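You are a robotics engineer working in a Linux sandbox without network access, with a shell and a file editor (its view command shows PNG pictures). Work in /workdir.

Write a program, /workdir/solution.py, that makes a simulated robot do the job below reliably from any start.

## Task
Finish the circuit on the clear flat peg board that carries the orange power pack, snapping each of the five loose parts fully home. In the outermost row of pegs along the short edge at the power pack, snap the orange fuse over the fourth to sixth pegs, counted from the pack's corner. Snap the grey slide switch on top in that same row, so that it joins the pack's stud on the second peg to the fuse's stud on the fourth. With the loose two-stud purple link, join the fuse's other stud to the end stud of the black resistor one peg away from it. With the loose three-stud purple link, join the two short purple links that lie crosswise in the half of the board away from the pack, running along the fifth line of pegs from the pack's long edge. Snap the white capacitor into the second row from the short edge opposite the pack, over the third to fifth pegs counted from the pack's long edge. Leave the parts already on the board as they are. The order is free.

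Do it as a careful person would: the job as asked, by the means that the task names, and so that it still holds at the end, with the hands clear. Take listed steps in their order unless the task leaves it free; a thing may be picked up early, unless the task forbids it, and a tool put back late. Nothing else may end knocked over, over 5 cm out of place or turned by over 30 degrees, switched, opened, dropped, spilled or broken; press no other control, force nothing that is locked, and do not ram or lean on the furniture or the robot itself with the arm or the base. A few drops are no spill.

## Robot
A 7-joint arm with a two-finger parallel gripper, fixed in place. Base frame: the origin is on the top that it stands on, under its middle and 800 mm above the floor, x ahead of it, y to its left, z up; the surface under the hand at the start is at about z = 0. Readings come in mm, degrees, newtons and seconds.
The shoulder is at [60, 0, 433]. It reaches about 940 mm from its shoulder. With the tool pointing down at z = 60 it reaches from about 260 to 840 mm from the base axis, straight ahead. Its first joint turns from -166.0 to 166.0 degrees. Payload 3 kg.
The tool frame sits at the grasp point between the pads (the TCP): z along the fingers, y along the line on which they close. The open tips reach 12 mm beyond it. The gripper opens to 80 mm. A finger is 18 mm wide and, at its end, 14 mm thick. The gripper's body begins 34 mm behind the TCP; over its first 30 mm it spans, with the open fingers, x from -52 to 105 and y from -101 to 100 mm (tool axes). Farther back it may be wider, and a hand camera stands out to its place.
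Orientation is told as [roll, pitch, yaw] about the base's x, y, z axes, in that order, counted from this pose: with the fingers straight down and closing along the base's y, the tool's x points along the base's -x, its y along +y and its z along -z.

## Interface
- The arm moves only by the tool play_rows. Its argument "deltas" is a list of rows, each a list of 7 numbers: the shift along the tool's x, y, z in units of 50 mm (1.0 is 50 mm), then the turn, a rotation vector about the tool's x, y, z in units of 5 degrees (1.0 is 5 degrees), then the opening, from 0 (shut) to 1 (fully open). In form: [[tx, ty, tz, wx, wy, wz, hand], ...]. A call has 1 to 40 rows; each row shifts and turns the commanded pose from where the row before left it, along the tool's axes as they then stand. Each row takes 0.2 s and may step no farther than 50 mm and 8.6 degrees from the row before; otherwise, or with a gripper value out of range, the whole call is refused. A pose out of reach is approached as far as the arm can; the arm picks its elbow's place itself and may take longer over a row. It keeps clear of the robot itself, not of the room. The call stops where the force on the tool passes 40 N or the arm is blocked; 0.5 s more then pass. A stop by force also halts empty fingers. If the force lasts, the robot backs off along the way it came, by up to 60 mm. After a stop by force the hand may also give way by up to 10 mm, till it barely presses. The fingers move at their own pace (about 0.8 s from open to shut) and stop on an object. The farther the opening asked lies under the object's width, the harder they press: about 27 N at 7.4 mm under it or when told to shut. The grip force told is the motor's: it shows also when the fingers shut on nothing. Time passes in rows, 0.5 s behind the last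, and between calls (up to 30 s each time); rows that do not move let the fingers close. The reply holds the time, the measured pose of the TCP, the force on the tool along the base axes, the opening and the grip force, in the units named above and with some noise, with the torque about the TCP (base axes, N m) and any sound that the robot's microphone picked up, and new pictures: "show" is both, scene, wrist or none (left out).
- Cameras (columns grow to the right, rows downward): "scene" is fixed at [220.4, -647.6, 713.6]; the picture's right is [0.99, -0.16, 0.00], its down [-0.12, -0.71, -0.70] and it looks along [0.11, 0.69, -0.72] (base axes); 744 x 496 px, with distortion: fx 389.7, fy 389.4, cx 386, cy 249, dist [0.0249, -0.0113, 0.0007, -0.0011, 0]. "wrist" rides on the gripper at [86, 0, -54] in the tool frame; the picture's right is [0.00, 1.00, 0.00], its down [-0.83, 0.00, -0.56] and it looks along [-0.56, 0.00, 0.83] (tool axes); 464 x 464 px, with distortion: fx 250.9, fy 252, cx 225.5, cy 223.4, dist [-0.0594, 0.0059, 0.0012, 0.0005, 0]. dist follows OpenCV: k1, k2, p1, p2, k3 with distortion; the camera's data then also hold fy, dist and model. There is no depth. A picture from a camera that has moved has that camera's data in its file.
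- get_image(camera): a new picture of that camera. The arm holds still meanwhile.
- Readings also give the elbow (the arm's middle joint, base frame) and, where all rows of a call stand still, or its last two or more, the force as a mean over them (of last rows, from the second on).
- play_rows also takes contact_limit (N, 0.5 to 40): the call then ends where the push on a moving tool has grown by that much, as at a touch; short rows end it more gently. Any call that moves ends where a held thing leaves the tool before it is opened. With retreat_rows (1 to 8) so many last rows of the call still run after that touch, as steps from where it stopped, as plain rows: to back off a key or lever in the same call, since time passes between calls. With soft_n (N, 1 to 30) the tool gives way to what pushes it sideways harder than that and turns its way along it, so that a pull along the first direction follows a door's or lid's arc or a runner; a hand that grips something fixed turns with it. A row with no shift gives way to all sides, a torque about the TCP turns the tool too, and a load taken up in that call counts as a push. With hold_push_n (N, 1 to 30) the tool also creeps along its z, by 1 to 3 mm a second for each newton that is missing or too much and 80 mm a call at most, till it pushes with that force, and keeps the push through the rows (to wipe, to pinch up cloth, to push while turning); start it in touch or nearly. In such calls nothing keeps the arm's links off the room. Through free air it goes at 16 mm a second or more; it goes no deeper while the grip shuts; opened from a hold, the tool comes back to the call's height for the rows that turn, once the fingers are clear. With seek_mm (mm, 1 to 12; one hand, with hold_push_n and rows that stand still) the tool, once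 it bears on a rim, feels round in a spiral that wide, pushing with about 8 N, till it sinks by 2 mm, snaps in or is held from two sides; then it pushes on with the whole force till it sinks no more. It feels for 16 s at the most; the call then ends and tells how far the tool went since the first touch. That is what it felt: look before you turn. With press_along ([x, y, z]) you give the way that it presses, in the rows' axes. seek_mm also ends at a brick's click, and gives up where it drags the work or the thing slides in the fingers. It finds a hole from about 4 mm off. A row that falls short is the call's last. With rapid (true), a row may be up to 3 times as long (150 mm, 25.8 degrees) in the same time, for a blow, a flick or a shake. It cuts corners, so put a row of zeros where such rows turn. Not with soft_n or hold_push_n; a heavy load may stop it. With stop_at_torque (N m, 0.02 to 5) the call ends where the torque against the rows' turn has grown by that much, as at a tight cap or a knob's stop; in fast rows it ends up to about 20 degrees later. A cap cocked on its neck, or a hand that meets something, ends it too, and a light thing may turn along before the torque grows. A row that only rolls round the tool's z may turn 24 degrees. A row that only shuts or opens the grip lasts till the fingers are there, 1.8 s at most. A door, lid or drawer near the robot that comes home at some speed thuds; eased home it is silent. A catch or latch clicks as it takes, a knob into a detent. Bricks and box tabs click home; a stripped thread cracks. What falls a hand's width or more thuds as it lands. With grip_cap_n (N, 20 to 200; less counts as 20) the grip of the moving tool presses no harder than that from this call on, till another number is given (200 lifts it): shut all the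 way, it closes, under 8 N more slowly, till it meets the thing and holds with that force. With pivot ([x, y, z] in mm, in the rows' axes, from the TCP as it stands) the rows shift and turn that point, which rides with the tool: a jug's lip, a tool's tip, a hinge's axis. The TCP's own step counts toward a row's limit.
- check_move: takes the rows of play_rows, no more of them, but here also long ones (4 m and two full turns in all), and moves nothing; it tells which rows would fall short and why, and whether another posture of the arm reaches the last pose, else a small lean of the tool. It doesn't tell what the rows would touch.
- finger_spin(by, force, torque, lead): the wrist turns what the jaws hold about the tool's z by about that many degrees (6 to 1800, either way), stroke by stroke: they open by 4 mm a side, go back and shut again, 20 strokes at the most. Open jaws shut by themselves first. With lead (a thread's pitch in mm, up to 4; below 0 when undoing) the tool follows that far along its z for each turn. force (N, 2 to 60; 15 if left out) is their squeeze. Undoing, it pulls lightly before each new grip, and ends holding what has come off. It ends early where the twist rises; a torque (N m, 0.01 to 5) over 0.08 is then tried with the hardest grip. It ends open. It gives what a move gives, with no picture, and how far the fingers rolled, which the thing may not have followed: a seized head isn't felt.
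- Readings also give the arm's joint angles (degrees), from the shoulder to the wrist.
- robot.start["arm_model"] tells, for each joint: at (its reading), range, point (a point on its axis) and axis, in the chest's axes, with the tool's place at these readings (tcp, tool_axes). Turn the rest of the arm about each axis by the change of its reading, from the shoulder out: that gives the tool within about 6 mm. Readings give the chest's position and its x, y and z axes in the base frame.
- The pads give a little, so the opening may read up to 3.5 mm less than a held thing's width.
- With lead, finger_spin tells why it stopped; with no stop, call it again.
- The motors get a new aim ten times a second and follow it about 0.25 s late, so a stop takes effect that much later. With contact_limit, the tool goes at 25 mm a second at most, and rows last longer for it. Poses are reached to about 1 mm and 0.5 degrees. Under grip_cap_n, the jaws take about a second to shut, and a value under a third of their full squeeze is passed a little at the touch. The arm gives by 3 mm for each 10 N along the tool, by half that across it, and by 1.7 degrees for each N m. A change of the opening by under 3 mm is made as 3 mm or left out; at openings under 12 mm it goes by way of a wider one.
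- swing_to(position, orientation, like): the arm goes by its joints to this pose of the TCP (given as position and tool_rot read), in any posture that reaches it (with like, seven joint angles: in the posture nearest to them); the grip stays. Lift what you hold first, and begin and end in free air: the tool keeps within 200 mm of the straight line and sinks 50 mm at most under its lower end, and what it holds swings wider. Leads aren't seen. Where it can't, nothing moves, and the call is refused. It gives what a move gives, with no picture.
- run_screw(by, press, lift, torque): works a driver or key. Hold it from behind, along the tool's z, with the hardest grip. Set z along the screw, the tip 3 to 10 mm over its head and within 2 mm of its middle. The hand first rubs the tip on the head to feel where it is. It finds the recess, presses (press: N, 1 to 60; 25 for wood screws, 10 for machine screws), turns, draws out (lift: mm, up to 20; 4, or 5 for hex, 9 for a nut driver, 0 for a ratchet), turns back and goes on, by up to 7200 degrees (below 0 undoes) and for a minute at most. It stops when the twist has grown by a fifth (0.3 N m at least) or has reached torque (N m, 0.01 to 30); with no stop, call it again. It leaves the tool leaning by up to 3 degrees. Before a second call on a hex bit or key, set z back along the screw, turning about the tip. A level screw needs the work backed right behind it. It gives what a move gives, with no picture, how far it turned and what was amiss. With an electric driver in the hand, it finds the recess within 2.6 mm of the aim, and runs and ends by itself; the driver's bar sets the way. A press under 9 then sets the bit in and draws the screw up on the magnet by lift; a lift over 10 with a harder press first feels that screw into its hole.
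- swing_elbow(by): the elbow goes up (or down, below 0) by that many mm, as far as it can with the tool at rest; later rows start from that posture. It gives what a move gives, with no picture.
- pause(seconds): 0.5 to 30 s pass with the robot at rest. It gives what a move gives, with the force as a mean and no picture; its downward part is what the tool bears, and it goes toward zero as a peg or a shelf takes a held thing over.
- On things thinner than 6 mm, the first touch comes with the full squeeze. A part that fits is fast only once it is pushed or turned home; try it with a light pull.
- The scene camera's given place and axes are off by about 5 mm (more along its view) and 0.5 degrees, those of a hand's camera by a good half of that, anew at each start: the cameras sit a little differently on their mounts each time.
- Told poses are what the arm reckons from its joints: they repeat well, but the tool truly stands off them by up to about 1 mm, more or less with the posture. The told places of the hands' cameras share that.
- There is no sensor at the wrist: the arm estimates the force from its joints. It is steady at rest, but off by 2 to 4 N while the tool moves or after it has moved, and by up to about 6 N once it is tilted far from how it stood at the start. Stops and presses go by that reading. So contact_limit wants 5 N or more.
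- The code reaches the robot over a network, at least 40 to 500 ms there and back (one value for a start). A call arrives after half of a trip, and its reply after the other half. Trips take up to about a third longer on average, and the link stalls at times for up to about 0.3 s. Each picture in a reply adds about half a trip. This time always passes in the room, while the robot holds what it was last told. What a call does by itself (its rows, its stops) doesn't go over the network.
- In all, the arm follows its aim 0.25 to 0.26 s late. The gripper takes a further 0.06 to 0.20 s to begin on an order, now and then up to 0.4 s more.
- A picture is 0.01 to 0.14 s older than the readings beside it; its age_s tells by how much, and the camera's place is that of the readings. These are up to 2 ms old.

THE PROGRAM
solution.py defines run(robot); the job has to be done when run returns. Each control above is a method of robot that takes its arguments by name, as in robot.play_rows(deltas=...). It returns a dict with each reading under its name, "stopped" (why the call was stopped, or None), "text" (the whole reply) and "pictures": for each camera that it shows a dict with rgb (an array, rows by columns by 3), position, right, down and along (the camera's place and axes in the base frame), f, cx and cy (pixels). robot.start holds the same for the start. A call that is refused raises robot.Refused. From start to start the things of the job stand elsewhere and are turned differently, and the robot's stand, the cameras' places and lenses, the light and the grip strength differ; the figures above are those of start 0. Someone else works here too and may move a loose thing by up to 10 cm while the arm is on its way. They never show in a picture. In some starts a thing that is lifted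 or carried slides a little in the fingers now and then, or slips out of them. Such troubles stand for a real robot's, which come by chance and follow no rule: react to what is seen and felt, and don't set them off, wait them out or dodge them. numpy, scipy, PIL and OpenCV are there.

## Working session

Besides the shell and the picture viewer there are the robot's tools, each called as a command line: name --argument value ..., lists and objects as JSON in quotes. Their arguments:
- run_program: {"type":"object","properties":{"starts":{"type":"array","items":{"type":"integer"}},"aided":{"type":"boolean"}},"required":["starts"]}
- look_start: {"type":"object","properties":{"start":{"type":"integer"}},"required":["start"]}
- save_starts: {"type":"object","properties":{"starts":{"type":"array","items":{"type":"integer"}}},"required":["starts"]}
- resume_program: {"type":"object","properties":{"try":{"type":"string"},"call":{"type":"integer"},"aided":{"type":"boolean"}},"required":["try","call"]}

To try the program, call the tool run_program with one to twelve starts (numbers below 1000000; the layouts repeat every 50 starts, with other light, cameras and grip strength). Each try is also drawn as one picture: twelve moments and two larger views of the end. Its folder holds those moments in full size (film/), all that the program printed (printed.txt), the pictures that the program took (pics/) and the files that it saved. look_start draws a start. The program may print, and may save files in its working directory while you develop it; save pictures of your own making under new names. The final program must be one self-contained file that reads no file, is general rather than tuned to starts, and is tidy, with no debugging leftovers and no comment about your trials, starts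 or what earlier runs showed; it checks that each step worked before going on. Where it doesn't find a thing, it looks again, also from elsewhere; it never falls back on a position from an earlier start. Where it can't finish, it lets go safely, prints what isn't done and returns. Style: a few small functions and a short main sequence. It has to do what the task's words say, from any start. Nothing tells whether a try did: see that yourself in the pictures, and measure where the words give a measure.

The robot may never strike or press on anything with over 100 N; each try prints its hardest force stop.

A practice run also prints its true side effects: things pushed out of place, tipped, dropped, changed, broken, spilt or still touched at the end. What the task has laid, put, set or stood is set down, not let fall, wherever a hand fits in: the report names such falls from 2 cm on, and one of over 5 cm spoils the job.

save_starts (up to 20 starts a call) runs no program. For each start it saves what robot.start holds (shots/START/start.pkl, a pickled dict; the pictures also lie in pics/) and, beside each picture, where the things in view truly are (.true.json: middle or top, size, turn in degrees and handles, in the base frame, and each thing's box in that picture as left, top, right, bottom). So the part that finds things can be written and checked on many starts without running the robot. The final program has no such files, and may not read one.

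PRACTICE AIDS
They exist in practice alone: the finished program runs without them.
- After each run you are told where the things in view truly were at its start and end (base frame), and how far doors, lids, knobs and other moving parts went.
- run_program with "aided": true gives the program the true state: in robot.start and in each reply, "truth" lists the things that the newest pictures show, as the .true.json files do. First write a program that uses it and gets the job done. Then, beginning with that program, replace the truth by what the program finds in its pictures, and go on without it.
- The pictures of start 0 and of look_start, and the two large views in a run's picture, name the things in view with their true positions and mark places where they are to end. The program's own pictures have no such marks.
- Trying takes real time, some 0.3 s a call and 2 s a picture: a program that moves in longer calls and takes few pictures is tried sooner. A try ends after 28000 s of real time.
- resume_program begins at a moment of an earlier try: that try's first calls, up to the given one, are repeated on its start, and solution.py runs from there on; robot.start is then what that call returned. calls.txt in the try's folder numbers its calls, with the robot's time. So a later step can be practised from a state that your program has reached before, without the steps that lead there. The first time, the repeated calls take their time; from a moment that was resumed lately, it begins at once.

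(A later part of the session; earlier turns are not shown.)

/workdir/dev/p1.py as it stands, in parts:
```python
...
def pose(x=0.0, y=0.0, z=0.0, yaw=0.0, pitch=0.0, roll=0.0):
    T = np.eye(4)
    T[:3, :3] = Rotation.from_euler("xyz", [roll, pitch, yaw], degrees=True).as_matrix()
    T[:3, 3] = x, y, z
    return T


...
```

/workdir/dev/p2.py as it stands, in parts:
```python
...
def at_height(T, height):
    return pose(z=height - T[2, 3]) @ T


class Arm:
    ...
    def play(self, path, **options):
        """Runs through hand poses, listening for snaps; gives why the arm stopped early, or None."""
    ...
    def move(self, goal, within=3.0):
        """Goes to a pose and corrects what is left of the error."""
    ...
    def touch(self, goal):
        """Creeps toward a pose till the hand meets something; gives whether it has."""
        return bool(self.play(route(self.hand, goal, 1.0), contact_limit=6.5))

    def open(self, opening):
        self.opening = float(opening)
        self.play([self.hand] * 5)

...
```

```bash
cd /workdir; grep -E "refine board" runs/012_start0/log.txt | head -3 | cut -c1-220;  grep -h -E "refine board.*', '" runs/012_start*/log.txt | sed 's/  */ /g' | cut -c1-220; grep -c "heard" runs/012_start{2,4,14}/log.txt; grep -h heard runs/012_start*/log.txt | sed 's/.*heard/heard/' | cut -c1-30| sort | uniq -c; cat > dev/x1.py <<'E'

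def run(robot):
    arm = Arm(robot); arm.opening = 13
    G = pose(498.5, 55.7, 0, 69.7)
    arm.move(at_height(G, 37), 0.8)
    arm.touch(at_height(G, 28))
    for i in range(3):
        print(arm.reply["position"], arm.reply["force"])
        arm.play([pose(z=-1.5) @ arm.hand] * 2)
    arm.move(at_height(G, 45)); arm.open(30)
    arm.move(at_height(G, 26.5), 0.6); arm.open(0)
    for i in range(8):
        arm.play([pose(z=1.5) @ arm.hand] * 2)
        print(arm.reply["position"], arm.reply["force"], arm.reply["gripper_width"], re.findall("heard.*", arm.reply["text"]))
E
cat dev/p1.py dev/p2.py dev/x1.py dev/dbg.py > solution.py
```

```text
   refine board [ 452.09 -134.51    0.   -166.36    0.      0.  ] d [ 2.18  0.77  0.   -1.36  0.    0.  ] ['32/32'] 
   refine board [ 455.64 -135.91    0.   -175.82    0.      0.  ] d [-3.12  2.2   0.   -9.46  0.    0.  ] ['32/32', '32/32', '32/32', '32/32', '32/32', '32/32', '32/32', '32/32'] [17.35  0.18 -2.53  7.92 -5.13 -0.72]
 refine board [ 455.64 -135.91 0. -175.82 0. 0. ] d [-3.12 2.2 0. -9.46 0. 0. ] ['32/32', '32/32', '32/32', '32/32', '32/32', '32/32', '32/32', '32/32'] [17.35 0.18 -2.53 7.92 -5.13 -0.72]
 refine board [ 847.32 83.9 0. -103.04 0. 0. ] d [-0.67 0.65 0. -0.22 0. 0. ] ['32/32', '32/32', '32/32', '32/32', '29/29', '32/32', '28/28', '32/32'] [ 1.98 1.29 -3.83 0.13 -0.34 0.1 ]
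 refine board [ 608.11 -16.42 0. -109.53 0. 0. ] d [ 3.87 2.98 0. -0.05 0. 0. ] ['32/32', '30/32', '32/32', '32/32', '30/30', '32/32', '30/30', '32/32'] [ 1.15 0.07 6.98 -0.08 -0.04 -0.34]
 refine board [ 543.77 655.65 0. -171.4 0. 0. ] d [-2.99 -2.17 0. -0.05 0. 0. ] ['32/32', '32/32', '32/32', '25/25', '18/18', '29/29', '17/17', '31/31'] [ 1.44 0.38 -0.33 0.22 0.23 -0.02]
 refine board [351.42 -76.42 0. 65.21 0. 0. ] d [3.38 0.1 0. 0.02 0. 0. ] ['32/32', '32/32', '32/32', '32/32', '32/32', '32/32', '28/28', '32/32'] [-0.45 -3.19 -1.34 0.01 0.14 -0.09]
runs/012_start2/log.txt:3
runs/012_start4/log.txt:5
runs/012_start14/log.txt:3
      6 heard: snap
      5 heard: snap stops so far: 1, t
```

resume_program --try "runs/012_start2" --call 220 --aided true

```text
start 2: the program ran to its end; ended at 415 s after 18 calls; force stops 0; side effects: main switch is still touched; picture: runs/013_start2/film.png
truly, at the start (base frame, mm): circuit board middle [608.0, -16.0, 4.0], turned -109.0 degrees; main switch middle [400.0, 273.0, 12.0], slid to 0.0 (shut 0.0, open 6.0); slide switch module middle [400.0, 270.0, 5.0], turned -90.0 degrees; fuse module middle [480.0, 270.0, 5.0], turned -90.0 degrees; short link middle [270.0, 170.0, 5.0], turned -90.0 degrees; capacitor module middle [560.0, 270.0, 6.0], turned -90.0 degrees; lead middle [537.0, 110.0, 43.0]; upper medium link middle [270.0, 50.0, 5.0], turned -90.0 degrees
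truly, at the end (base frame, mm): circuit board middle [607.0, -14.0, 4.0], turned -110.0 degrees; main switch middle [498.0, 59.0, 36.0], slid to -0.0 (shut 0.0, open 6.0); slide switch module middle [497.0, 56.0, 29.0], turned -110.0 degrees; power pack middle [538.0, 85.0, 16.0], turned -110.0 degrees; fuse module middle [479.0, 3.0, 10.0], turned -111.0 degrees; short link middle [555.0, 50.0, 10.0], turned -110.0 degrees; lead middle [537.0, 113.0, 43.0]; short link middle [518.0, -11.0, 17.0], turned -110.0 degrees; tapped resistor middle [531.0, -16.0, 10.0], turned -110.0 degrees; short link middle [482.0, -28.0, 17.0], turned -110.0 degrees; lower medium link middle [577.0, 27.0, 10.0], turned -110.0 degrees; short link middle [590.0, 22.0, 17.0], turned -110.0 degrees; resistor module middle [522.0, -42.0, 10.0], turned -110.0 degrees; short link middle [561.0, -57.0, 17.0], turned -110.0 degrees; tapped resistor middle [629.0, 8.0, 10.0], turned -110.0 degrees; short link middle [615.0, -32.0, 10.0], turned -110.0 degrees
truly, parts that move: main switch slides from 0 (shut) to 6 (open) mm: 0 at the start, 0 to 0 on the way, -0 at the end
[498.8, 55.3, 32.0] [0.6, 0.8, 0.5]
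[498.9, 55.3, 31.9] [0.1, 0.4, 2.5]
[498.9, 55.3, 31.9] [-1.6, 0.0, 8.2]
[498.3, 56.2, 28.5] [0.5, 1.7, 0.7] 21.1 []
[498.3, 56.0, 29.3] [-0.1, 1.6, -0.7] 21.1 []
[498.3, 56.1, 31.3] [1.0, 1.4, -1.3] 21.1 []
[498.1, 56.1, 32.7] [0.9, 0.9, -2.2] 21.1 []
[498.2, 56.1, 34.3] [0.4, 0.2, -0.7] 21.1 []
[497.8, 56.0, 35.5] [0.3, 0.8, -1.6] 21.1 []
[498.6, 56.6, 36.9] [-0.1, 0.6, -0.9] 21.1 []
[497.8, 56.5, 38.4] [1.5, 1.2, -1.5] 21.1 []
```

```bash
cd /workdir && ls dev runs tmp && wc -l dev/p*.py && cat dev/p1.py
```

```text
dev:
base.py
build.sh
dbg.py
geo.py
lg.sh
p1.py
p2.py
p3.py
sheet.py
vis.py
x1.py

runs:
002_start1
003_start0
004_start0
005_start0
006_start13
006_start15
006_start2
006_start3
006_start7
006_start9
007_start13
008_start13
009_start13
010_start19
011_start13
012_start0
012_start14
012_start2
012_start4
012_start7
013_start2

tmp:
a.png
b.png
ba.pkl
ba.py
co.pkl
co.py
cr.py
fm.py
lay.py
lay2.py
lk.py
o.py
pf.py
s.txt
sc0.png
sc1.png
sc2.png
sc3.png
sc4.png
w.txt
  360 dev/p1.py
  132 dev/p2.py
  321 dev/p3.py
  813 total
"""Snaps five loose parts into the clear peg board that carries the power pack.

Lengths are in mm, angles in degrees, and a pose is a 4 x 4 matrix. The board's frame lies on the
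table under its middle, with y along the long edge and the pack in the corner of negative x and y.
A part's frame lies under its middle, with x along it. The hand's frame lies at the grasp point,
with z up the fingers and the camera on the side of negative x.
"""
import re
from collections import namedtuple
from functools import lru_cache

import cv2
import numpy as np
from numpy.linalg import inv, norm
from scipy.optimize import least_squares
from scipy.spatial import cKDTree
from scipy.spatial.transform import Rotation

Kind = namedtuple("Kind", "length width studs colour ink likeness", defaults=[None])
Seat = namedtuple("Seat", "name x y turn layer grip after", defaults=[0, None])

PURPLE, ORANGE, BLACK, GREY = (105, 40, 100), (235, 120, 50), (45, 50, 50), (115, 128, 125)
WHITE, SILVER, YELLOW = (215, 215, 210), (170, 170, 170), (225, 170, 90)
KINDS = {
    "two-stud link": Kind(42, 13, (-14, 14), PURPLE, None, (0.58, 0.54)),
    "three-stud link": Kind(70, 13, (-28, 0, 28), PURPLE, None, (0.58, 0.54)),
    "fuse": Kind(78, 22, (-28, 28), ORANGE, BLACK, (0.6, 0.45)),
    "switch": Kind(78, 22, (-28, 28), GREY, WHITE, (0.6, 0.33)),
    "capacitor": Kind(78, 22, (-28, 28), WHITE, BLACK, (0.6, 0.58)),
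    "resistor": Kind(78, 22, (-28, 28), BLACK, WHITE),
    "tapped resistor": Kind(78, 22, (-28, 0, 28), BLACK, WHITE),
}
FITTED = [
    Seat("resistor", 56, -70, 90, 1), Seat("tapped resistor", 28, -70, 90, 1),
    Seat("tapped resistor", 56, 14, 90, 1), Seat("tapped resistor", -28, 14, 90, 1),
    Seat("three-stud link", -28, -42, 0, 1), Seat("two-stud link", -42, -70, 0, 1),
    Seat("two-stud link", 14, 14, 0, 1), Seat("two-stud link", 42, 70, 0, 1),
    Seat("two-stud link", -28, -28, 90, 2), Seat("two-stud link", 28, -84, 90, 2),
    Seat("two-stud link", 56, -28, 90, 2),
]
WANTED = [
    Seat("three-stud link", 28, 42, 90, 2),
    Seat("fuse", 28, -126, 0, 1, grip=-24),
    Seat("two-stud link", 56, -112, 90, 2, grip=-4, after="fuse"),
    Seat("switch", -28, -126, 0, 2, after="fuse"),
    Seat("capacitor", 0, 98, 0, 1),
]
BOARD = np.array([97.5, 139.5])  # half its size
PLATE, BODY, STUD = 4.5, 7.5, 2.5  # heights of the board, of a part and of a stud on it
LEAD = [(-81, -77, 0), (-98, -105, 0), (-81, -120, 0)]  # where the pack's plug and lead stand high
FINE = 4  # samples per mm in close matching
BLUR = 0.7  # the camera's blur in pixels

SHOULDER = np.array([60.0, 0.0])
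REACH = (250, 748)  # distances from the shoulder at which the hand works well pointing straight down
TWIST = (-108, 200)  # the wrist's range about the line from the shoulder
TIP = 11.8  # from the grasp point to the fingertips
GAP = 2.8  # the fingertips stay this far above a held part's foot, clear of the pegs
CARRY = 36  # height of a carried part's foot, clear of all on the board but the lead
HAND = [(x, y, 0) for x in (-35, 0, 35) for y in range(-105, 106, 30)] + [(x, y, 0) for x in (-110, -70) for y in (-25, 0, 25)]
SHIFTS = sorted(np.mgrid[-280:281:10, -280:281:10].reshape(2, -1).T, key=norm)


class Setback(Exception):
    """A step didn't work out."""


# Geometry

def pose(x=0.0, y=0.0, z=0.0, yaw=0.0, pitch=0.0, roll=0.0):
    T = np.eye(4)
    T[:3, :3] = Rotation.from_euler("xyz", [roll, pitch, yaw], degrees=True).as_matrix()
    T[:3, 3] = x, y, z
    return T


def apply(T, points):
    return np.asarray(points, float) @ T[:3, :3].T + T[:3, 3]


def heading(T):
    return np.degrees(np.arctan2(T[1, 0], T[0, 0]))


def wrap(angle, middle=0.0):
    return (angle - middle + 180) % 360 - 180 + middle


def seated(seat):
    """The pose in the board's frame of a part that is home."""
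    return pose(seat.x, seat.y, PLATE + (seat.layer - 1) * BODY, seat.turn)


def grid(half_x, half_y, scale):
    nx, ny = round(half_x * scale), round(half_y * scale)
    y, x = np.mgrid[-ny:ny + 1, -nx:nx + 1] / scale
    return np.dstack([x, y, 0 * x])


def outline(name, T, points):
    """Signed distance of points from the eight-sided outline of a part that lies at T."""
    kind = KINDS[name]
    x, y, _ = np.moveaxis(abs(apply(inv(T), points)), -1, 0)
    dx, dy = x - kind.length / 2, y - kind.width / 2
    return np.maximum(np.maximum(dx, dy), (dx + dy + 0.275 * kind.width) / np.sqrt(2))


def spine(name, T):
    """Points along the middle line of a part that lies at T."""
    return apply(T, [[x, 0, 0] for x in np.linspace(-0.5, 0.5, 5) * KINDS[name].length])


def off_board(board, points):
    """Signed distance of points from the board's outline."""
    return (abs(apply(inv(board), points)[..., :2]) - BOARD).max(-1)


# Seeing

class View:
    """A picture with its camera; mount is the correction to the camera's told pose."""

    def __init__(self, picture, mount=np.eye(4), on_hand=True):
        self.rgb = np.asarray(picture["rgb"], np.float32)
        self.told = np.eye(4)
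        self.told[:3] = np.column_stack([picture[k] for k in ("right", "down", "along", "position")])
        self.camera = self.told @ mount
        self.focal = np.array([picture["f"], picture.get("fy", picture["f"])])
        self.centre = np.array([picture["cx"], picture["cy"]])
        self.dist = picture.get("dist", np.zeros(5))
        self.clear = np.zeros(self.rgb.shape[:2], np.uint8)
        self.clear[3:-3, 3:-3] = 1
        if on_hand:
            self.clear[round(self.centre[1] + 0.24 * self.focal[1]):] = 0

    def project(self, points):
        local = apply(inv(self.camera), points)
        x, y = np.moveaxis(np.clip(local[..., :2] / np.maximum(local[..., 2:], 1e-3), -3, 3), -1, 0)
        r2 = np.minimum(x * x + y * y, 4.0)
        k1, k2, p1, p2, k3 = self.dist
        gain = 1 + r2 * (k1 + r2 * (k2 + r2 * k3))
        u = x * gain + 2 * p1 * x * y + p2 * (r2 + 2 * x * x)
        v = y * gain + 2 * p2 * x * y + p1 * (r2 + 2 * y * y)
        return np.stack([u, v], -1) * self.focal + self.centre

    def shows(self, points):
        u, v = np.moveaxis(np.clip(self.project(points), 0, np.array(self.clear.shape[::-1]) - 1).astype(int), -1, 0)
        return self.clear[v, u] > 0

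    def mask(self, name, T, clear):
        """Marks the pixels of a part between the fingers as fit or unfit for use."""
        x, y = KINDS[name].length / 2 + 4, KINDS[name].width / 2 + 6
        corners = self.project(apply(T, [[x, y, BODY], [x, -y, BODY], [-x, -y, BODY], [-x, y, BODY]]))
        cv2.fillConvexPoly(self.clear, corners.astype(np.int32), int(clear))

    def sample(self, points):
        pixels = self.project(points).astype(np.float32)
        return cv2.remap(self.rgb, pixels, None, cv2.INTER_CUBIC, borderMode=cv2.BORDER_REPLICATE)


def paint(image, points, name, T, scale):
    """Draws the top face of a part that lies at T into an image whose pixels lie at points."""
    kind = KINDS[name]
    x, y, _ = np.moveaxis(apply(inv(T), points), -1, 0)

    def fill(distance, colour):
        cover = np.clip(0.5 - distance * scale, 0, 1)[..., None]
        image[:] = image * (1 - cover) + cover * colour

    def bar(at, half_x, half_y):
        return np.maximum(abs(x - at) - half_x, abs(y) - half_y)

    edge = outline(name, T, points)
    if kind.ink:
        fill(edge, WHITE)
        fill(edge + 1.0, kind.colour)
        for at in (-21.25, 21.25):
            fill(bar(at, 0.4, 7.7), kind.ink)
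    else:
        fill(edge, kind.colour)
        for at in np.add.outer(kind.studs[1:], (-17, -14, -11)).ravel():
            fill(bar(at, 0.7, 4.6), YELLOW)
    if name == "switch":
        fill(bar(0, 9, 4.5), BLACK)
    for at in kind.studs:
        fill(np.hypot(x - at, y) - 4.5, SILVER)


def tones(image, wide):
    """Local contrast in brightness and in two hues, free of exposure, shadow and colour cast."""
    r, g, b = np.moveaxis(np.log(np.maximum(image, 0) + 20), -1, 0)
    tone = np.dstack([(r + g + b) / 3, 3 * ((r + b) / 2 - g), 1.5 * (r - b)]).astype(np.float32)
    return cv2.GaussianBlur(tone, (0, 0), 0.6) - cv2.GaussianBlur(tone, (0, 0), wide)


@lru_cache(None)
def pattern(name, yaw, ground):
    """The tones of the board or of a part as seen from afar, and where they count."""
    step, half = (4, 152) if name == "board" else (2, 60)
    points = apply(pose(yaw=-yaw), grid(half, half, 1))
    x, y, _ = np.moveaxis(points, -1, 0)
    image = np.full(points.shape, ground, np.float32)
    if name == "board":
        image[(abs(x + 70) < 23) & (abs(y + 112) < 24) | (abs(x + 81) < 12) & (abs(y + 86) < 26)] = ORANGE
        for seat in FITTED:
            paint(image, points, seat.name, seated(seat), 1)
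        inside = (abs(x) < 100) & (abs(y + 20) < 125)
    else:
        paint(image, points, name, pose(), 1)
        if name == "capacitor":
            image[(abs(x) < 20) & (abs(y) < 2)] = 150
        inside = outline(name, pose(), points) < 10
    mask = inside[::step, ::step].astype(np.float32)
    image = tones(cv2.GaussianBlur(image, (0, 0), 1.3)[::step, ::step], 4.5) * mask[..., None]
    return image / norm(image), mask


def spot(view, name, height):
    """Rough poses at which the board or a part may lie in a view, best first, each with its score."""
    step, yaws = (4, range(0, 360, 5)) if name == "board" else (2, range(0, 180, 10))
    points = apply(pose(*view.camera[:2, 3], height), grid(250 * step, 250 * step, 1 / step))
    detail = np.sqrt(abs(np.linalg.det(np.stack(np.gradient(view.project(points), axis=(0, 1)), -1))))
    valid = view.shows(points) & (detail > 0.6) & (detail < 20)
    if not valid.any():
        return []
    left, top, w, h = cv2.boundingRect(valid.astype(np.uint8))
    valid, points = valid[top:top + h, left:left + w], points[top:top + h, left:left + w]
    image = tones(view.sample(points), 4.5) * valid[..., None]
    energy = (image ** 2).sum(-1) + 0.04 ** 2
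    best, turn = np.zeros(valid.shape), np.zeros(valid.shape)
    for yaw in yaws:
        for ground in (135, 330) if name == "capacitor" else (150,):
            model, mask = pattern(name, yaw, ground)
            score = sum(cv2.filter2D(image[..., c], -1, model[..., c], borderType=0) for c in range(3))
            score /= np.sqrt(cv2.filter2D(energy, -1, mask))
            turn[score > best] = yaw
            best = np.maximum(best, score)
    tops = (best == cv2.dilate(best, np.ones((21, 21)))) & (best > 0.42) & valid
    hits = [(score, pose(x, y, 0, yaw)) for score, (x, y, _), yaw in zip(best[tops], points[tops], turn[tops])]
    return sorted(hits, key=lambda hit: -hit[0])


def edges(image):
    """Edge strength and direction, the same whichever side is the brighter."""
    gy, gx = np.gradient(cv2.GaussianBlur(np.sqrt(np.maximum(image, 0)), (0, 0), 1.0), axis=(0, 1))
    field = np.dstack([(gx * gx - gy * gy).sum(-1), (2 * gx * gy).sum(-1)])
    return (field / (norm(field, axis=-1, keepdims=True) + 1e-9) ** 0.65).astype(np.float32)


@lru_cache(None)
def face(name, margin, scale):
    points = grid(KINDS[name].length / 2 + margin, KINDS[name].width / 2 + margin, scale)
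    image = np.full(points.shape, 140 if scale == FINE else 100, np.float32)
    paint(image, points, name, pose(), scale)
    return image


def expected_edges(view, name, T, at, margin, scale):
    """The edges of a part's face, blurred as the view blurs them at a place along it."""
    pixels = view.project(apply(T, [[at, 0, BODY], [at + 1, 0, BODY], [at, 1, BODY]]))
    blur = np.minimum(BLUR * scale / (norm(pixels[1:] - pixels[0], axis=1) + 1e-6), 10)
    return edges(cv2.GaussianBlur(face(name, margin, scale), (0, 0), blur[0], sigmaY=blur[1]))


def seen_edges(view, name, T, margin, scale):
    points = grid(KINDS[name].length / 2 + margin, KINDS[name].width / 2 + margin, scale)
    return edges(view.sample(apply(T @ pose(z=BODY), points)))


def match(seen, model):
    """The best score of the model in what is seen, and its offset from the middle in samples."""
    scores = cv2.matchTemplate(seen, model, cv2.TM_CCORR_NORMED)
    j, i = np.unravel_index(scores.argmax(), scores.shape)
    if not (0 < i < scores.shape[1] - 1 and 0 < j < scores.shape[0] - 1):
        return 0.0, np.zeros(2)
    top = [(a - c) / (2 * (a - 2 * b + c) - 1e-9) for a, b, c in (scores[j, i - 1:i + 2], scores[j - 1:j + 2, i])]
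    return scores[j, i], np.array([i, j]) + top - (np.array(scores.shape[::-1]) - 1) / 2


def shape_fit(view, name, T):
    """Turns and shifts a rough pose till the part's edges match best; gives the score and the pose."""
    model = expected_edges(view, name, T, 0, 7, 2)
    fits = []
    for yaw in range(-45, 46, 3):
        score, shift = match(seen_edges(view, name, T @ pose(yaw=yaw), 17, 2), model)
        fits.append((score, T @ pose(yaw=yaw) @ pose(*shift / 2)))
    return max(fits, key=lambda fit: fit[0])


def recognise(view, name, wanted):
    """The whole parts of a kind in a view, at poses that are wanted, as (score, pose), best first."""
    kind, found = KINDS[name], []
    ends = [[side * (kind.length / 2 + 10), 0, BODY] for side in (-1, 1)]
    for tone, rough in [hit for hit in spot(view, name, 5) if hit[0] > kind.likeness[0] and wanted(hit[1])][:4]:
        shape, T = shape_fit(view, name, rough)
        if shape > kind.likeness[1] and view.shows(apply(T, ends)).all():
            found.append((tone + shape, T))
    return sorted(found, key=lambda hit: -hit[0])


def marks(name):
    """The studs and printed lines of a part: place along it, half length and half width."""
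    kind = KINDS[name]
    lines = [(at, 2, 12.5) for at in (-21.25, 21.25)] if kind.ink else [(at - 14, 5.5, 7.5) for at in kind.studs[1:]]
    return lines + [(at, 5.5, 5.5) for at in kind.studs]


def sight(view, parts, T, play):
    """Seeks each open mark of parts, given in the frame T, within play; gives rows of place, pixel and score."""
    found = []
    for name, place in parts:
        seen = seen_edges(view, name, T @ place, 3 + play, FINE)
        for at, half_x, half_y in marks(name):
            point = apply(place, [at, 0, BODY])
            covered = any(above[2, 3] > place[2, 3] and outline(other, above, point) < 5 for other, above in parts)
            if covered or not view.shows(apply(T @ place, [[at - half_x, 0, BODY], [at + half_x, 0, BODY]])).all():
                continue
            model = expected_edges(view, name, T @ place, at, 3, FINE)
            left, right = (round(model.shape[1] // 2 + (at + side * half_x) * FINE) for side in (-1, 1))
            top, bottom = (round(model.shape[0] // 2 + side * half_y * FINE) for side in (-1, 1))
            more = 2 * play * FINE + 1
            score, shift = match(seen[top:bottom + more, left:right + more], model[top:bottom + 1, left:right + 1])
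            found.append([*point, *view.project(apply(T @ place, [at, 0, BODY] + np.append(shift / FINE, 0))), score])
    return np.reshape(found, (-1, 6))


def refine(views, parts, T, freedom, plays, mount_freedom=np.zeros(6)):
    """Fits the frame T of some parts, and the camera's mount if it is free, to the parts' marks.

    The freedoms tell how far each pose may be off. Gives the frame and, for each view, which marks agree.
    """
    scale = np.concatenate([freedom, mount_freedom])
    cameras = [view.camera for view in views]

    def misses(change):
        for view, camera, found in zip(views, cameras, sightings):
            view.camera = camera @ pose(*(change * scale)[6:])
            yield view.project(apply(T @ pose(*(change * scale)[:6]), found[:, :3])) - found[:, 3:5]

    def residuals(change):
        weights = np.maximum(np.concatenate(sightings)[:, 5:] - 0.3, 0.01) / 0.2
        return np.append(weights * np.concatenate(list(misses(change))), change)

    change = np.zeros(12)
    for play in plays:
        sightings = [sight(view, parts, T @ pose(*(change * scale)[:6]), play) for view in views]
        for tolerance in (10.0, 1.0):
            change = least_squares(residuals, change, loss="cauchy", f_scale=tolerance).x
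        agree = [(norm(miss, axis=1) < 1.6) & (found[:, 5] > 0.4) for miss, found in zip(misses(change), sightings)]
    return T @ pose(*(change * scale)[:6]), agree


def dark_places(views, board):
    """Places round the board where the views show something dark in place of the bare table."""
    points = apply(pose(*board[:2, 3]), grid(600, 600, 0.1))
    shown = np.array([view.shows(points) for view in views])
    greys = np.array([cv2.medianBlur(view.sample(points).mean(-1).clip(0, 255).astype(np.uint8), 5) for view in views])
    votes = (np.where(greys > 0.55 * np.median(greys[shown]), 1, -1) * shown).sum(0)
    return points[(votes < 0) & (off_board(board, points) > 10)]
```

```bash
cd /workdir && cat dev/p2.py && cat dev/dbg.py dev/build.sh dev/lg.sh dev/geo.py
```

```text
# Moving

def polar(T):
    """A hand pose about the shoulder: distance, bearing, height, twist, pitch and roll."""
    x, y = T[:2, 3] - SHOULDER
    bearing = np.degrees(np.arctan2(y, x))
    roll, pitch, yaw = Rotation.from_matrix(T[:3, :3]).as_euler("xyz", degrees=True)
    return np.array([np.hypot(x, y), bearing, T[2, 3], wrap(yaw - bearing, np.mean(TWIST)), pitch, roll])


def from_polar(distance, bearing, height, twist=0.0, pitch=0.0, roll=0.0):
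    return pose(*SHOULDER, yaw=bearing) @ pose(distance, 0, height, twist, pitch, roll)


def route(start, goal, step=35.0):
    """Hand poses from start to goal that curve round the robot and keep the wrist in its range."""
    first, last = polar(start), polar(goal)
    change = last - first
    length = norm([change[0], change[2], np.radians(change[1]) * max(first[0], last[0])])
    turn = abs(change[1] + change[3]) + norm(change[4:])
    count = int(max(length / step, turn / 7)) + 1
    return [from_polar(*(first + change * (i + 1) / count)) for i in range(count)]


def at_height(T, height):
    return pose(z=height - T[2, 3]) @ T


class Arm:
    def __init__(self, robot):
        self.robot, self.reply = robot, robot.start
        self.opening = 80.0
        self.snapped = False

    @property
    def hand(self):
        return pose(*self.reply["position"], *self.reply["tool_rot"][::-1])

    @property
    def force(self):
        return np.array(self.reply["force"], float)

    def holds(self):
        return self.opening == 0 and self.reply["gripper_width"] > 4

    def rows(self, path):
        tool = np.diag([-1.0, 1, -1, 1])
        steps = [tool @ inv(start) @ end @ tool for start, end in zip([self.hand] + path, path)]
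        turns = [Rotation.from_matrix(step[:3, :3]).as_rotvec(degrees=True) for step in steps]
        return [np.r_[step[:3, 3] / 50, turn / 5, self.opening / 80].tolist() for step, turn in zip(steps, turns)]

    def play(self, path, **options):
        """Runs through hand poses, listening for snaps; gives why the arm stopped early, or None."""
        rows = self.rows(path)
        for i in range(0, len(rows), 40):
            self.reply = self.robot.play_rows(deltas=rows[i:i + 40], **options)
            for sound in re.findall(r"snap|pop", "".join(re.findall(r"heard:.*", self.reply["text"]))):
                self.snapped = sound == "snap"
            if self.reply["stopped"]:
                break
        return self.reply["stopped"]

    def reaches(self, goal):
        path = route(self.hand, at_height(goal, 110))[::3] + [at_height(goal, 110), at_height(goal, 60), goal]
        return "every row is in reach" in self.robot.check_move(deltas=self.rows(path))["text"]

    def move(self, goal, within=3.0):
        """Goes to a pose and corrects what is left of the error."""
        ends = np.array([[-30, 0, 0], [30, 0, 0]])
        for _ in range(4):
            stopped = self.play(route(self.hand, goal) + [goal])
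            if stopped:
                raise Setback(stopped)
            error = abs(apply(self.hand, ends) - apply(goal, ends)).max()
            if error < within:
                return
        if error > 5:
            raise Setback("a pose is out of reach")

    def rise(self, height):
        if self.hand[2, 3] < height - 3:
            self.move(at_height(self.hand, height), within=5.0)

    def travel(self, goal, height=110.0):
        """Goes to a pose by way of a safe height."""
        self.rise(height)
        self.move(at_height(goal, max(height, goal[2, 3])), within=5.0)
        if goal[2, 3] < height:
            self.move(goal, within=2.0)

    def touch(self, goal):
        """Creeps toward a pose till the hand meets something; gives whether it has."""
        return bool(self.play(route(self.hand, goal, 1.0), contact_limit=6.5))

    def open(self, opening):
        self.opening = float(opening)
        self.play([self.hand] * 5)

    def press(self, goal):
        """Pushes straight down toward a pose, giving way sideways, till a snap or 30 N; then eases off."""
        rest, sunk = self.force, np.zeros(3)
        self.touch(goal)
        for _ in range(25):
            push = self.force - rest
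            if self.snapped or push[2] > 30:
                break
            step = np.append(0.2 * push[:2], -1.5)
            sunk += step
            self.play([pose(*step) @ self.hand] * 2)
        eased = pose(*-sunk) @ self.hand
        self.play(route(self.hand, eased, 4.0) + [pose(z=15) @ eased])

    def drag(self, point, shift, force):
        """Presses the shut fingers on a point and slides what lies there over the table."""
        start = self.pressing(point, shift)
        self.rise(110)
        self.open(0)
        self.travel(pose(z=12) @ start)
        if not self.touch(pose(z=-6) @ start):
            raise Setback("there was nothing to slide")
        self.play([self.hand] * 5, hold_push_n=force)
        self.play([pose(*shift * part) @ self.hand for part in np.linspace(0, 1, int(norm(shift) / 5) + 2)], hold_push_n=force)
        self.rise(110)

    @staticmethod
    def pressing(point, shift):
        """The hand pose that presses on a point and leans as far as the reach at either end of a shift needs."""
        reach = max(polar(pose(*point))[0], polar(pose(*point[:2] + shift))[0])
        bearing = polar(pose(*point[:2] + shift / 2))[1]
        return pose(*point, bearing + 175, np.interp(reach, [735, 800], [0, 16])) @ pose(z=TIP)



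# ---- development log (never in the final program)
import pickle, sys, traceback
np.set_printoptions(suppress=True, linewidth=170, precision=2)
_log = []
def L(*a): _log.append(" ".join(str(x) for x in a))
def P(T): return np.array([*T[:3, 3], *Rotation.from_matrix(T[:3, :3]).as_euler("xyz", degrees=True)[::-1]]).round(2)
def _who():
    f = sys._getframe(2); out = []
    while f and f.f_code.co_name != "run" and len(out) < 4:
        if f.f_code.co_name not in ("play", "<genexpr>", "<listcomp>", "w"): out.append(f.f_code.co_name)
        f = f.f_back
    return "/".join(out[::-1])
_KEYS = ('t','position','tool_rot','force','moment','gripper_width','grip_force','joint angles','elbow','chest position','chest axes')
class Spy:
    def __init__(s, r): s.r = r; s.start = r.start; s.Refused = r.Refused; s.n = 0; s.last = r.start
    def __getattr__(s, k):
        def call(**kw):
            s.n += 1
            o = getattr(s.r, k)(**kw)
            if k == "get_image":
                pickle.dump({"pic": o["pictures"][kw["camera"]], "truth": o.get("truth"), "read": {x: s.last[x] for x in _KEYS}}, open(f"v{s.n:03d}.pkl", "wb"))
                L(f"#{s.n} {_who()} PIC", kw["camera"])
                for x in o.get("truth") or []:
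                    if x["name"] in ("circuit board", "slide switch module", "fuse module", "capacitor module", "upper medium link") and TRUTH: L("      T", x["name"], x.get("centre"), x.get("yaw"), x.get("tilt"))
            elif "position" in o:
                s.last = o
                extra = [l[:160] for l in o["text"].split("\n") if l.split(":")[0] not in _KEYS and not l.startswith(("joints allow", "truth", "stopped"))]
                L(f"#{s.n} {_who()} t{o['t']}", o["position"], o["tool_rot"], "F", o["force"], "w", o["gripper_width"], o["grip_force"], (o["stopped"] or "")[:100], *extra)
            else:
                L(f"#{s.n} {_who()}", k, o["text"][:400])
            return o
        return call
TRUTH = False
_refine = refine
def refine(views, parts, T, freedom, plays, mount_freedom=np.zeros(6)):
    out, agree = _refine(views, parts, T, freedom, plays, mount_freedom)
    L("   refine", parts[0][0] if len(parts) == 1 else "board", P(out), "d", P(inv(T) @ out), [f"{a.sum()}/{len(a)}" for a in agree], P(inv(views[0].told) @ views[0].camera) if np.any(mount_freedom) else "")
    return out, agree
_recognise = recognise
def recognise(view, name, *a):
    out = _recognise(view, name, *a)
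    if out: L("   seen", name, [(round(float(s), 2), P(T)[:4].round().tolist()) for s, T in out])
    return out
def _init(self, *a):
    Exception.__init__(self, *a); L("!! SETBACK", *a); print("setback", _spy.n, *a)
Setback.__init__ = _init
_run = run
def run(robot):
    global _spy
    _spy = Spy(robot)
    try: _run(_spy)
    except Exception: L(traceback.format_exc()); print(traceback.format_exc()[-600:])
    finally: open("log.txt", "w").write("\n".join(_log) + "\n")
#!/bin/bash
cd /workdir; cat dev/p1.py dev/p2.py dev/p3.py "$@" > solution.py; python3 -c "import ast;ast.parse(open('solution.py').read())"; wc -l solution.py
#!/bin/bash
# brief log: refinements, sounds, setbacks
grep -E "refine|heard|SETBACK|seen|drag|left the" "$1/log.txt" | sed -e 's/stopped in row.*asked.*lie[s]*/TOUCH/' -e 's/  */ /g' | cut -c1-${2:-170}
import numpy as np,cv2,pickle,json
def project(pic,P):
    P=np.asarray(P,float); d=P-pic['position']
    z=d@pic['along']; zz=np.where(z>1,z,np.nan)
    x=d@pic['right']/zz; y=d@pic['down']/zz
    k1,k2,p1,p2,k3=pic['dist']; r2=x*x+y*y
    g=1+k1*r2+k2*r2**2+k3*r2**3
    u=x*g+2*p1*x*y+p2*(r2+2*x*x); v=y*g+p1*(r2+2*y*y)+2*p2*x*y
    out=np.stack([u*pic['f']+pic['cx'],v*pic['fy']+pic['cy']],-1)
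    out[~(r2<3)]=-1e4
    return out
def ray(pic,uv):
    K=np.array([[pic['f'],0,pic['cx']],[0,pic['fy'],pic['cy']],[0,0,1]])
    n=cv2.undistortPoints(np.array(uv,float).reshape(-1,1,2),K,np.array(pic['dist'])).reshape(-1,2)
    return n[:,:1]*pic['right']+n[:,1:]*pic['down']+pic['along']
def hit(pic,uv,z):
    r=ray(pic,uv); return pic['position']+r*((z-pic['position'][2])/r[:,2:])
def things(s):
    seen={}
    for c in ['scene','wrist']:
        for x in json.load(open(f'/workdir/shots/{s}/pics/000_{c}.true.json'))['things']:
            if 'centre' in x: seen[(x['name'],tuple(x['centre']))]=x
    return list(seen.values())
def start(s): return pickle.load(open(f'/workdir/shots/{s}/start.pkl','rb'))
def tframe(s):
    ref={'slide switch module':(400,170),'fuse module':(480,170),'upper medium link':(270,-50),'capacitor module':(560,170),'red led module':(815,-68)}
    for x in things(s):
        if x['name'] in ref and (x['name']!='red led module' or x['centre'][2]==150):
            a=np.radians(x['yaw']+90); R=np.array([[np.cos(a),-np.sin(a)],[np.sin(a),np.cos(a)]])
            return R,np.array(x['centre'][:2])-R@np.array(ref[x['name']])
def rect(pic,c,yaw,z,w,h,ppm,interp=cv2.INTER_CUBIC):
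    xs,ys=np.meshgrid((np.arange(int(w*ppm))+.5)/ppm-w/2,h/2-(np.arange(int(h*ppm))+.5)/ppm)
    a=np.radians(yaw); W=np.dstack([c[0]+xs*np.cos(a)-ys*np.sin(a),c[1]+xs*np.sin(a)+ys*np.cos(a),0*xs+z])
    uv=project(pic,W).astype(np.float32)
    return cv2.remap(pic['rgb'][:,:,::-1],uv[...,0],uv[...,1],interp)
def lp(f): return pickle.load(open(f,'rb'))
```

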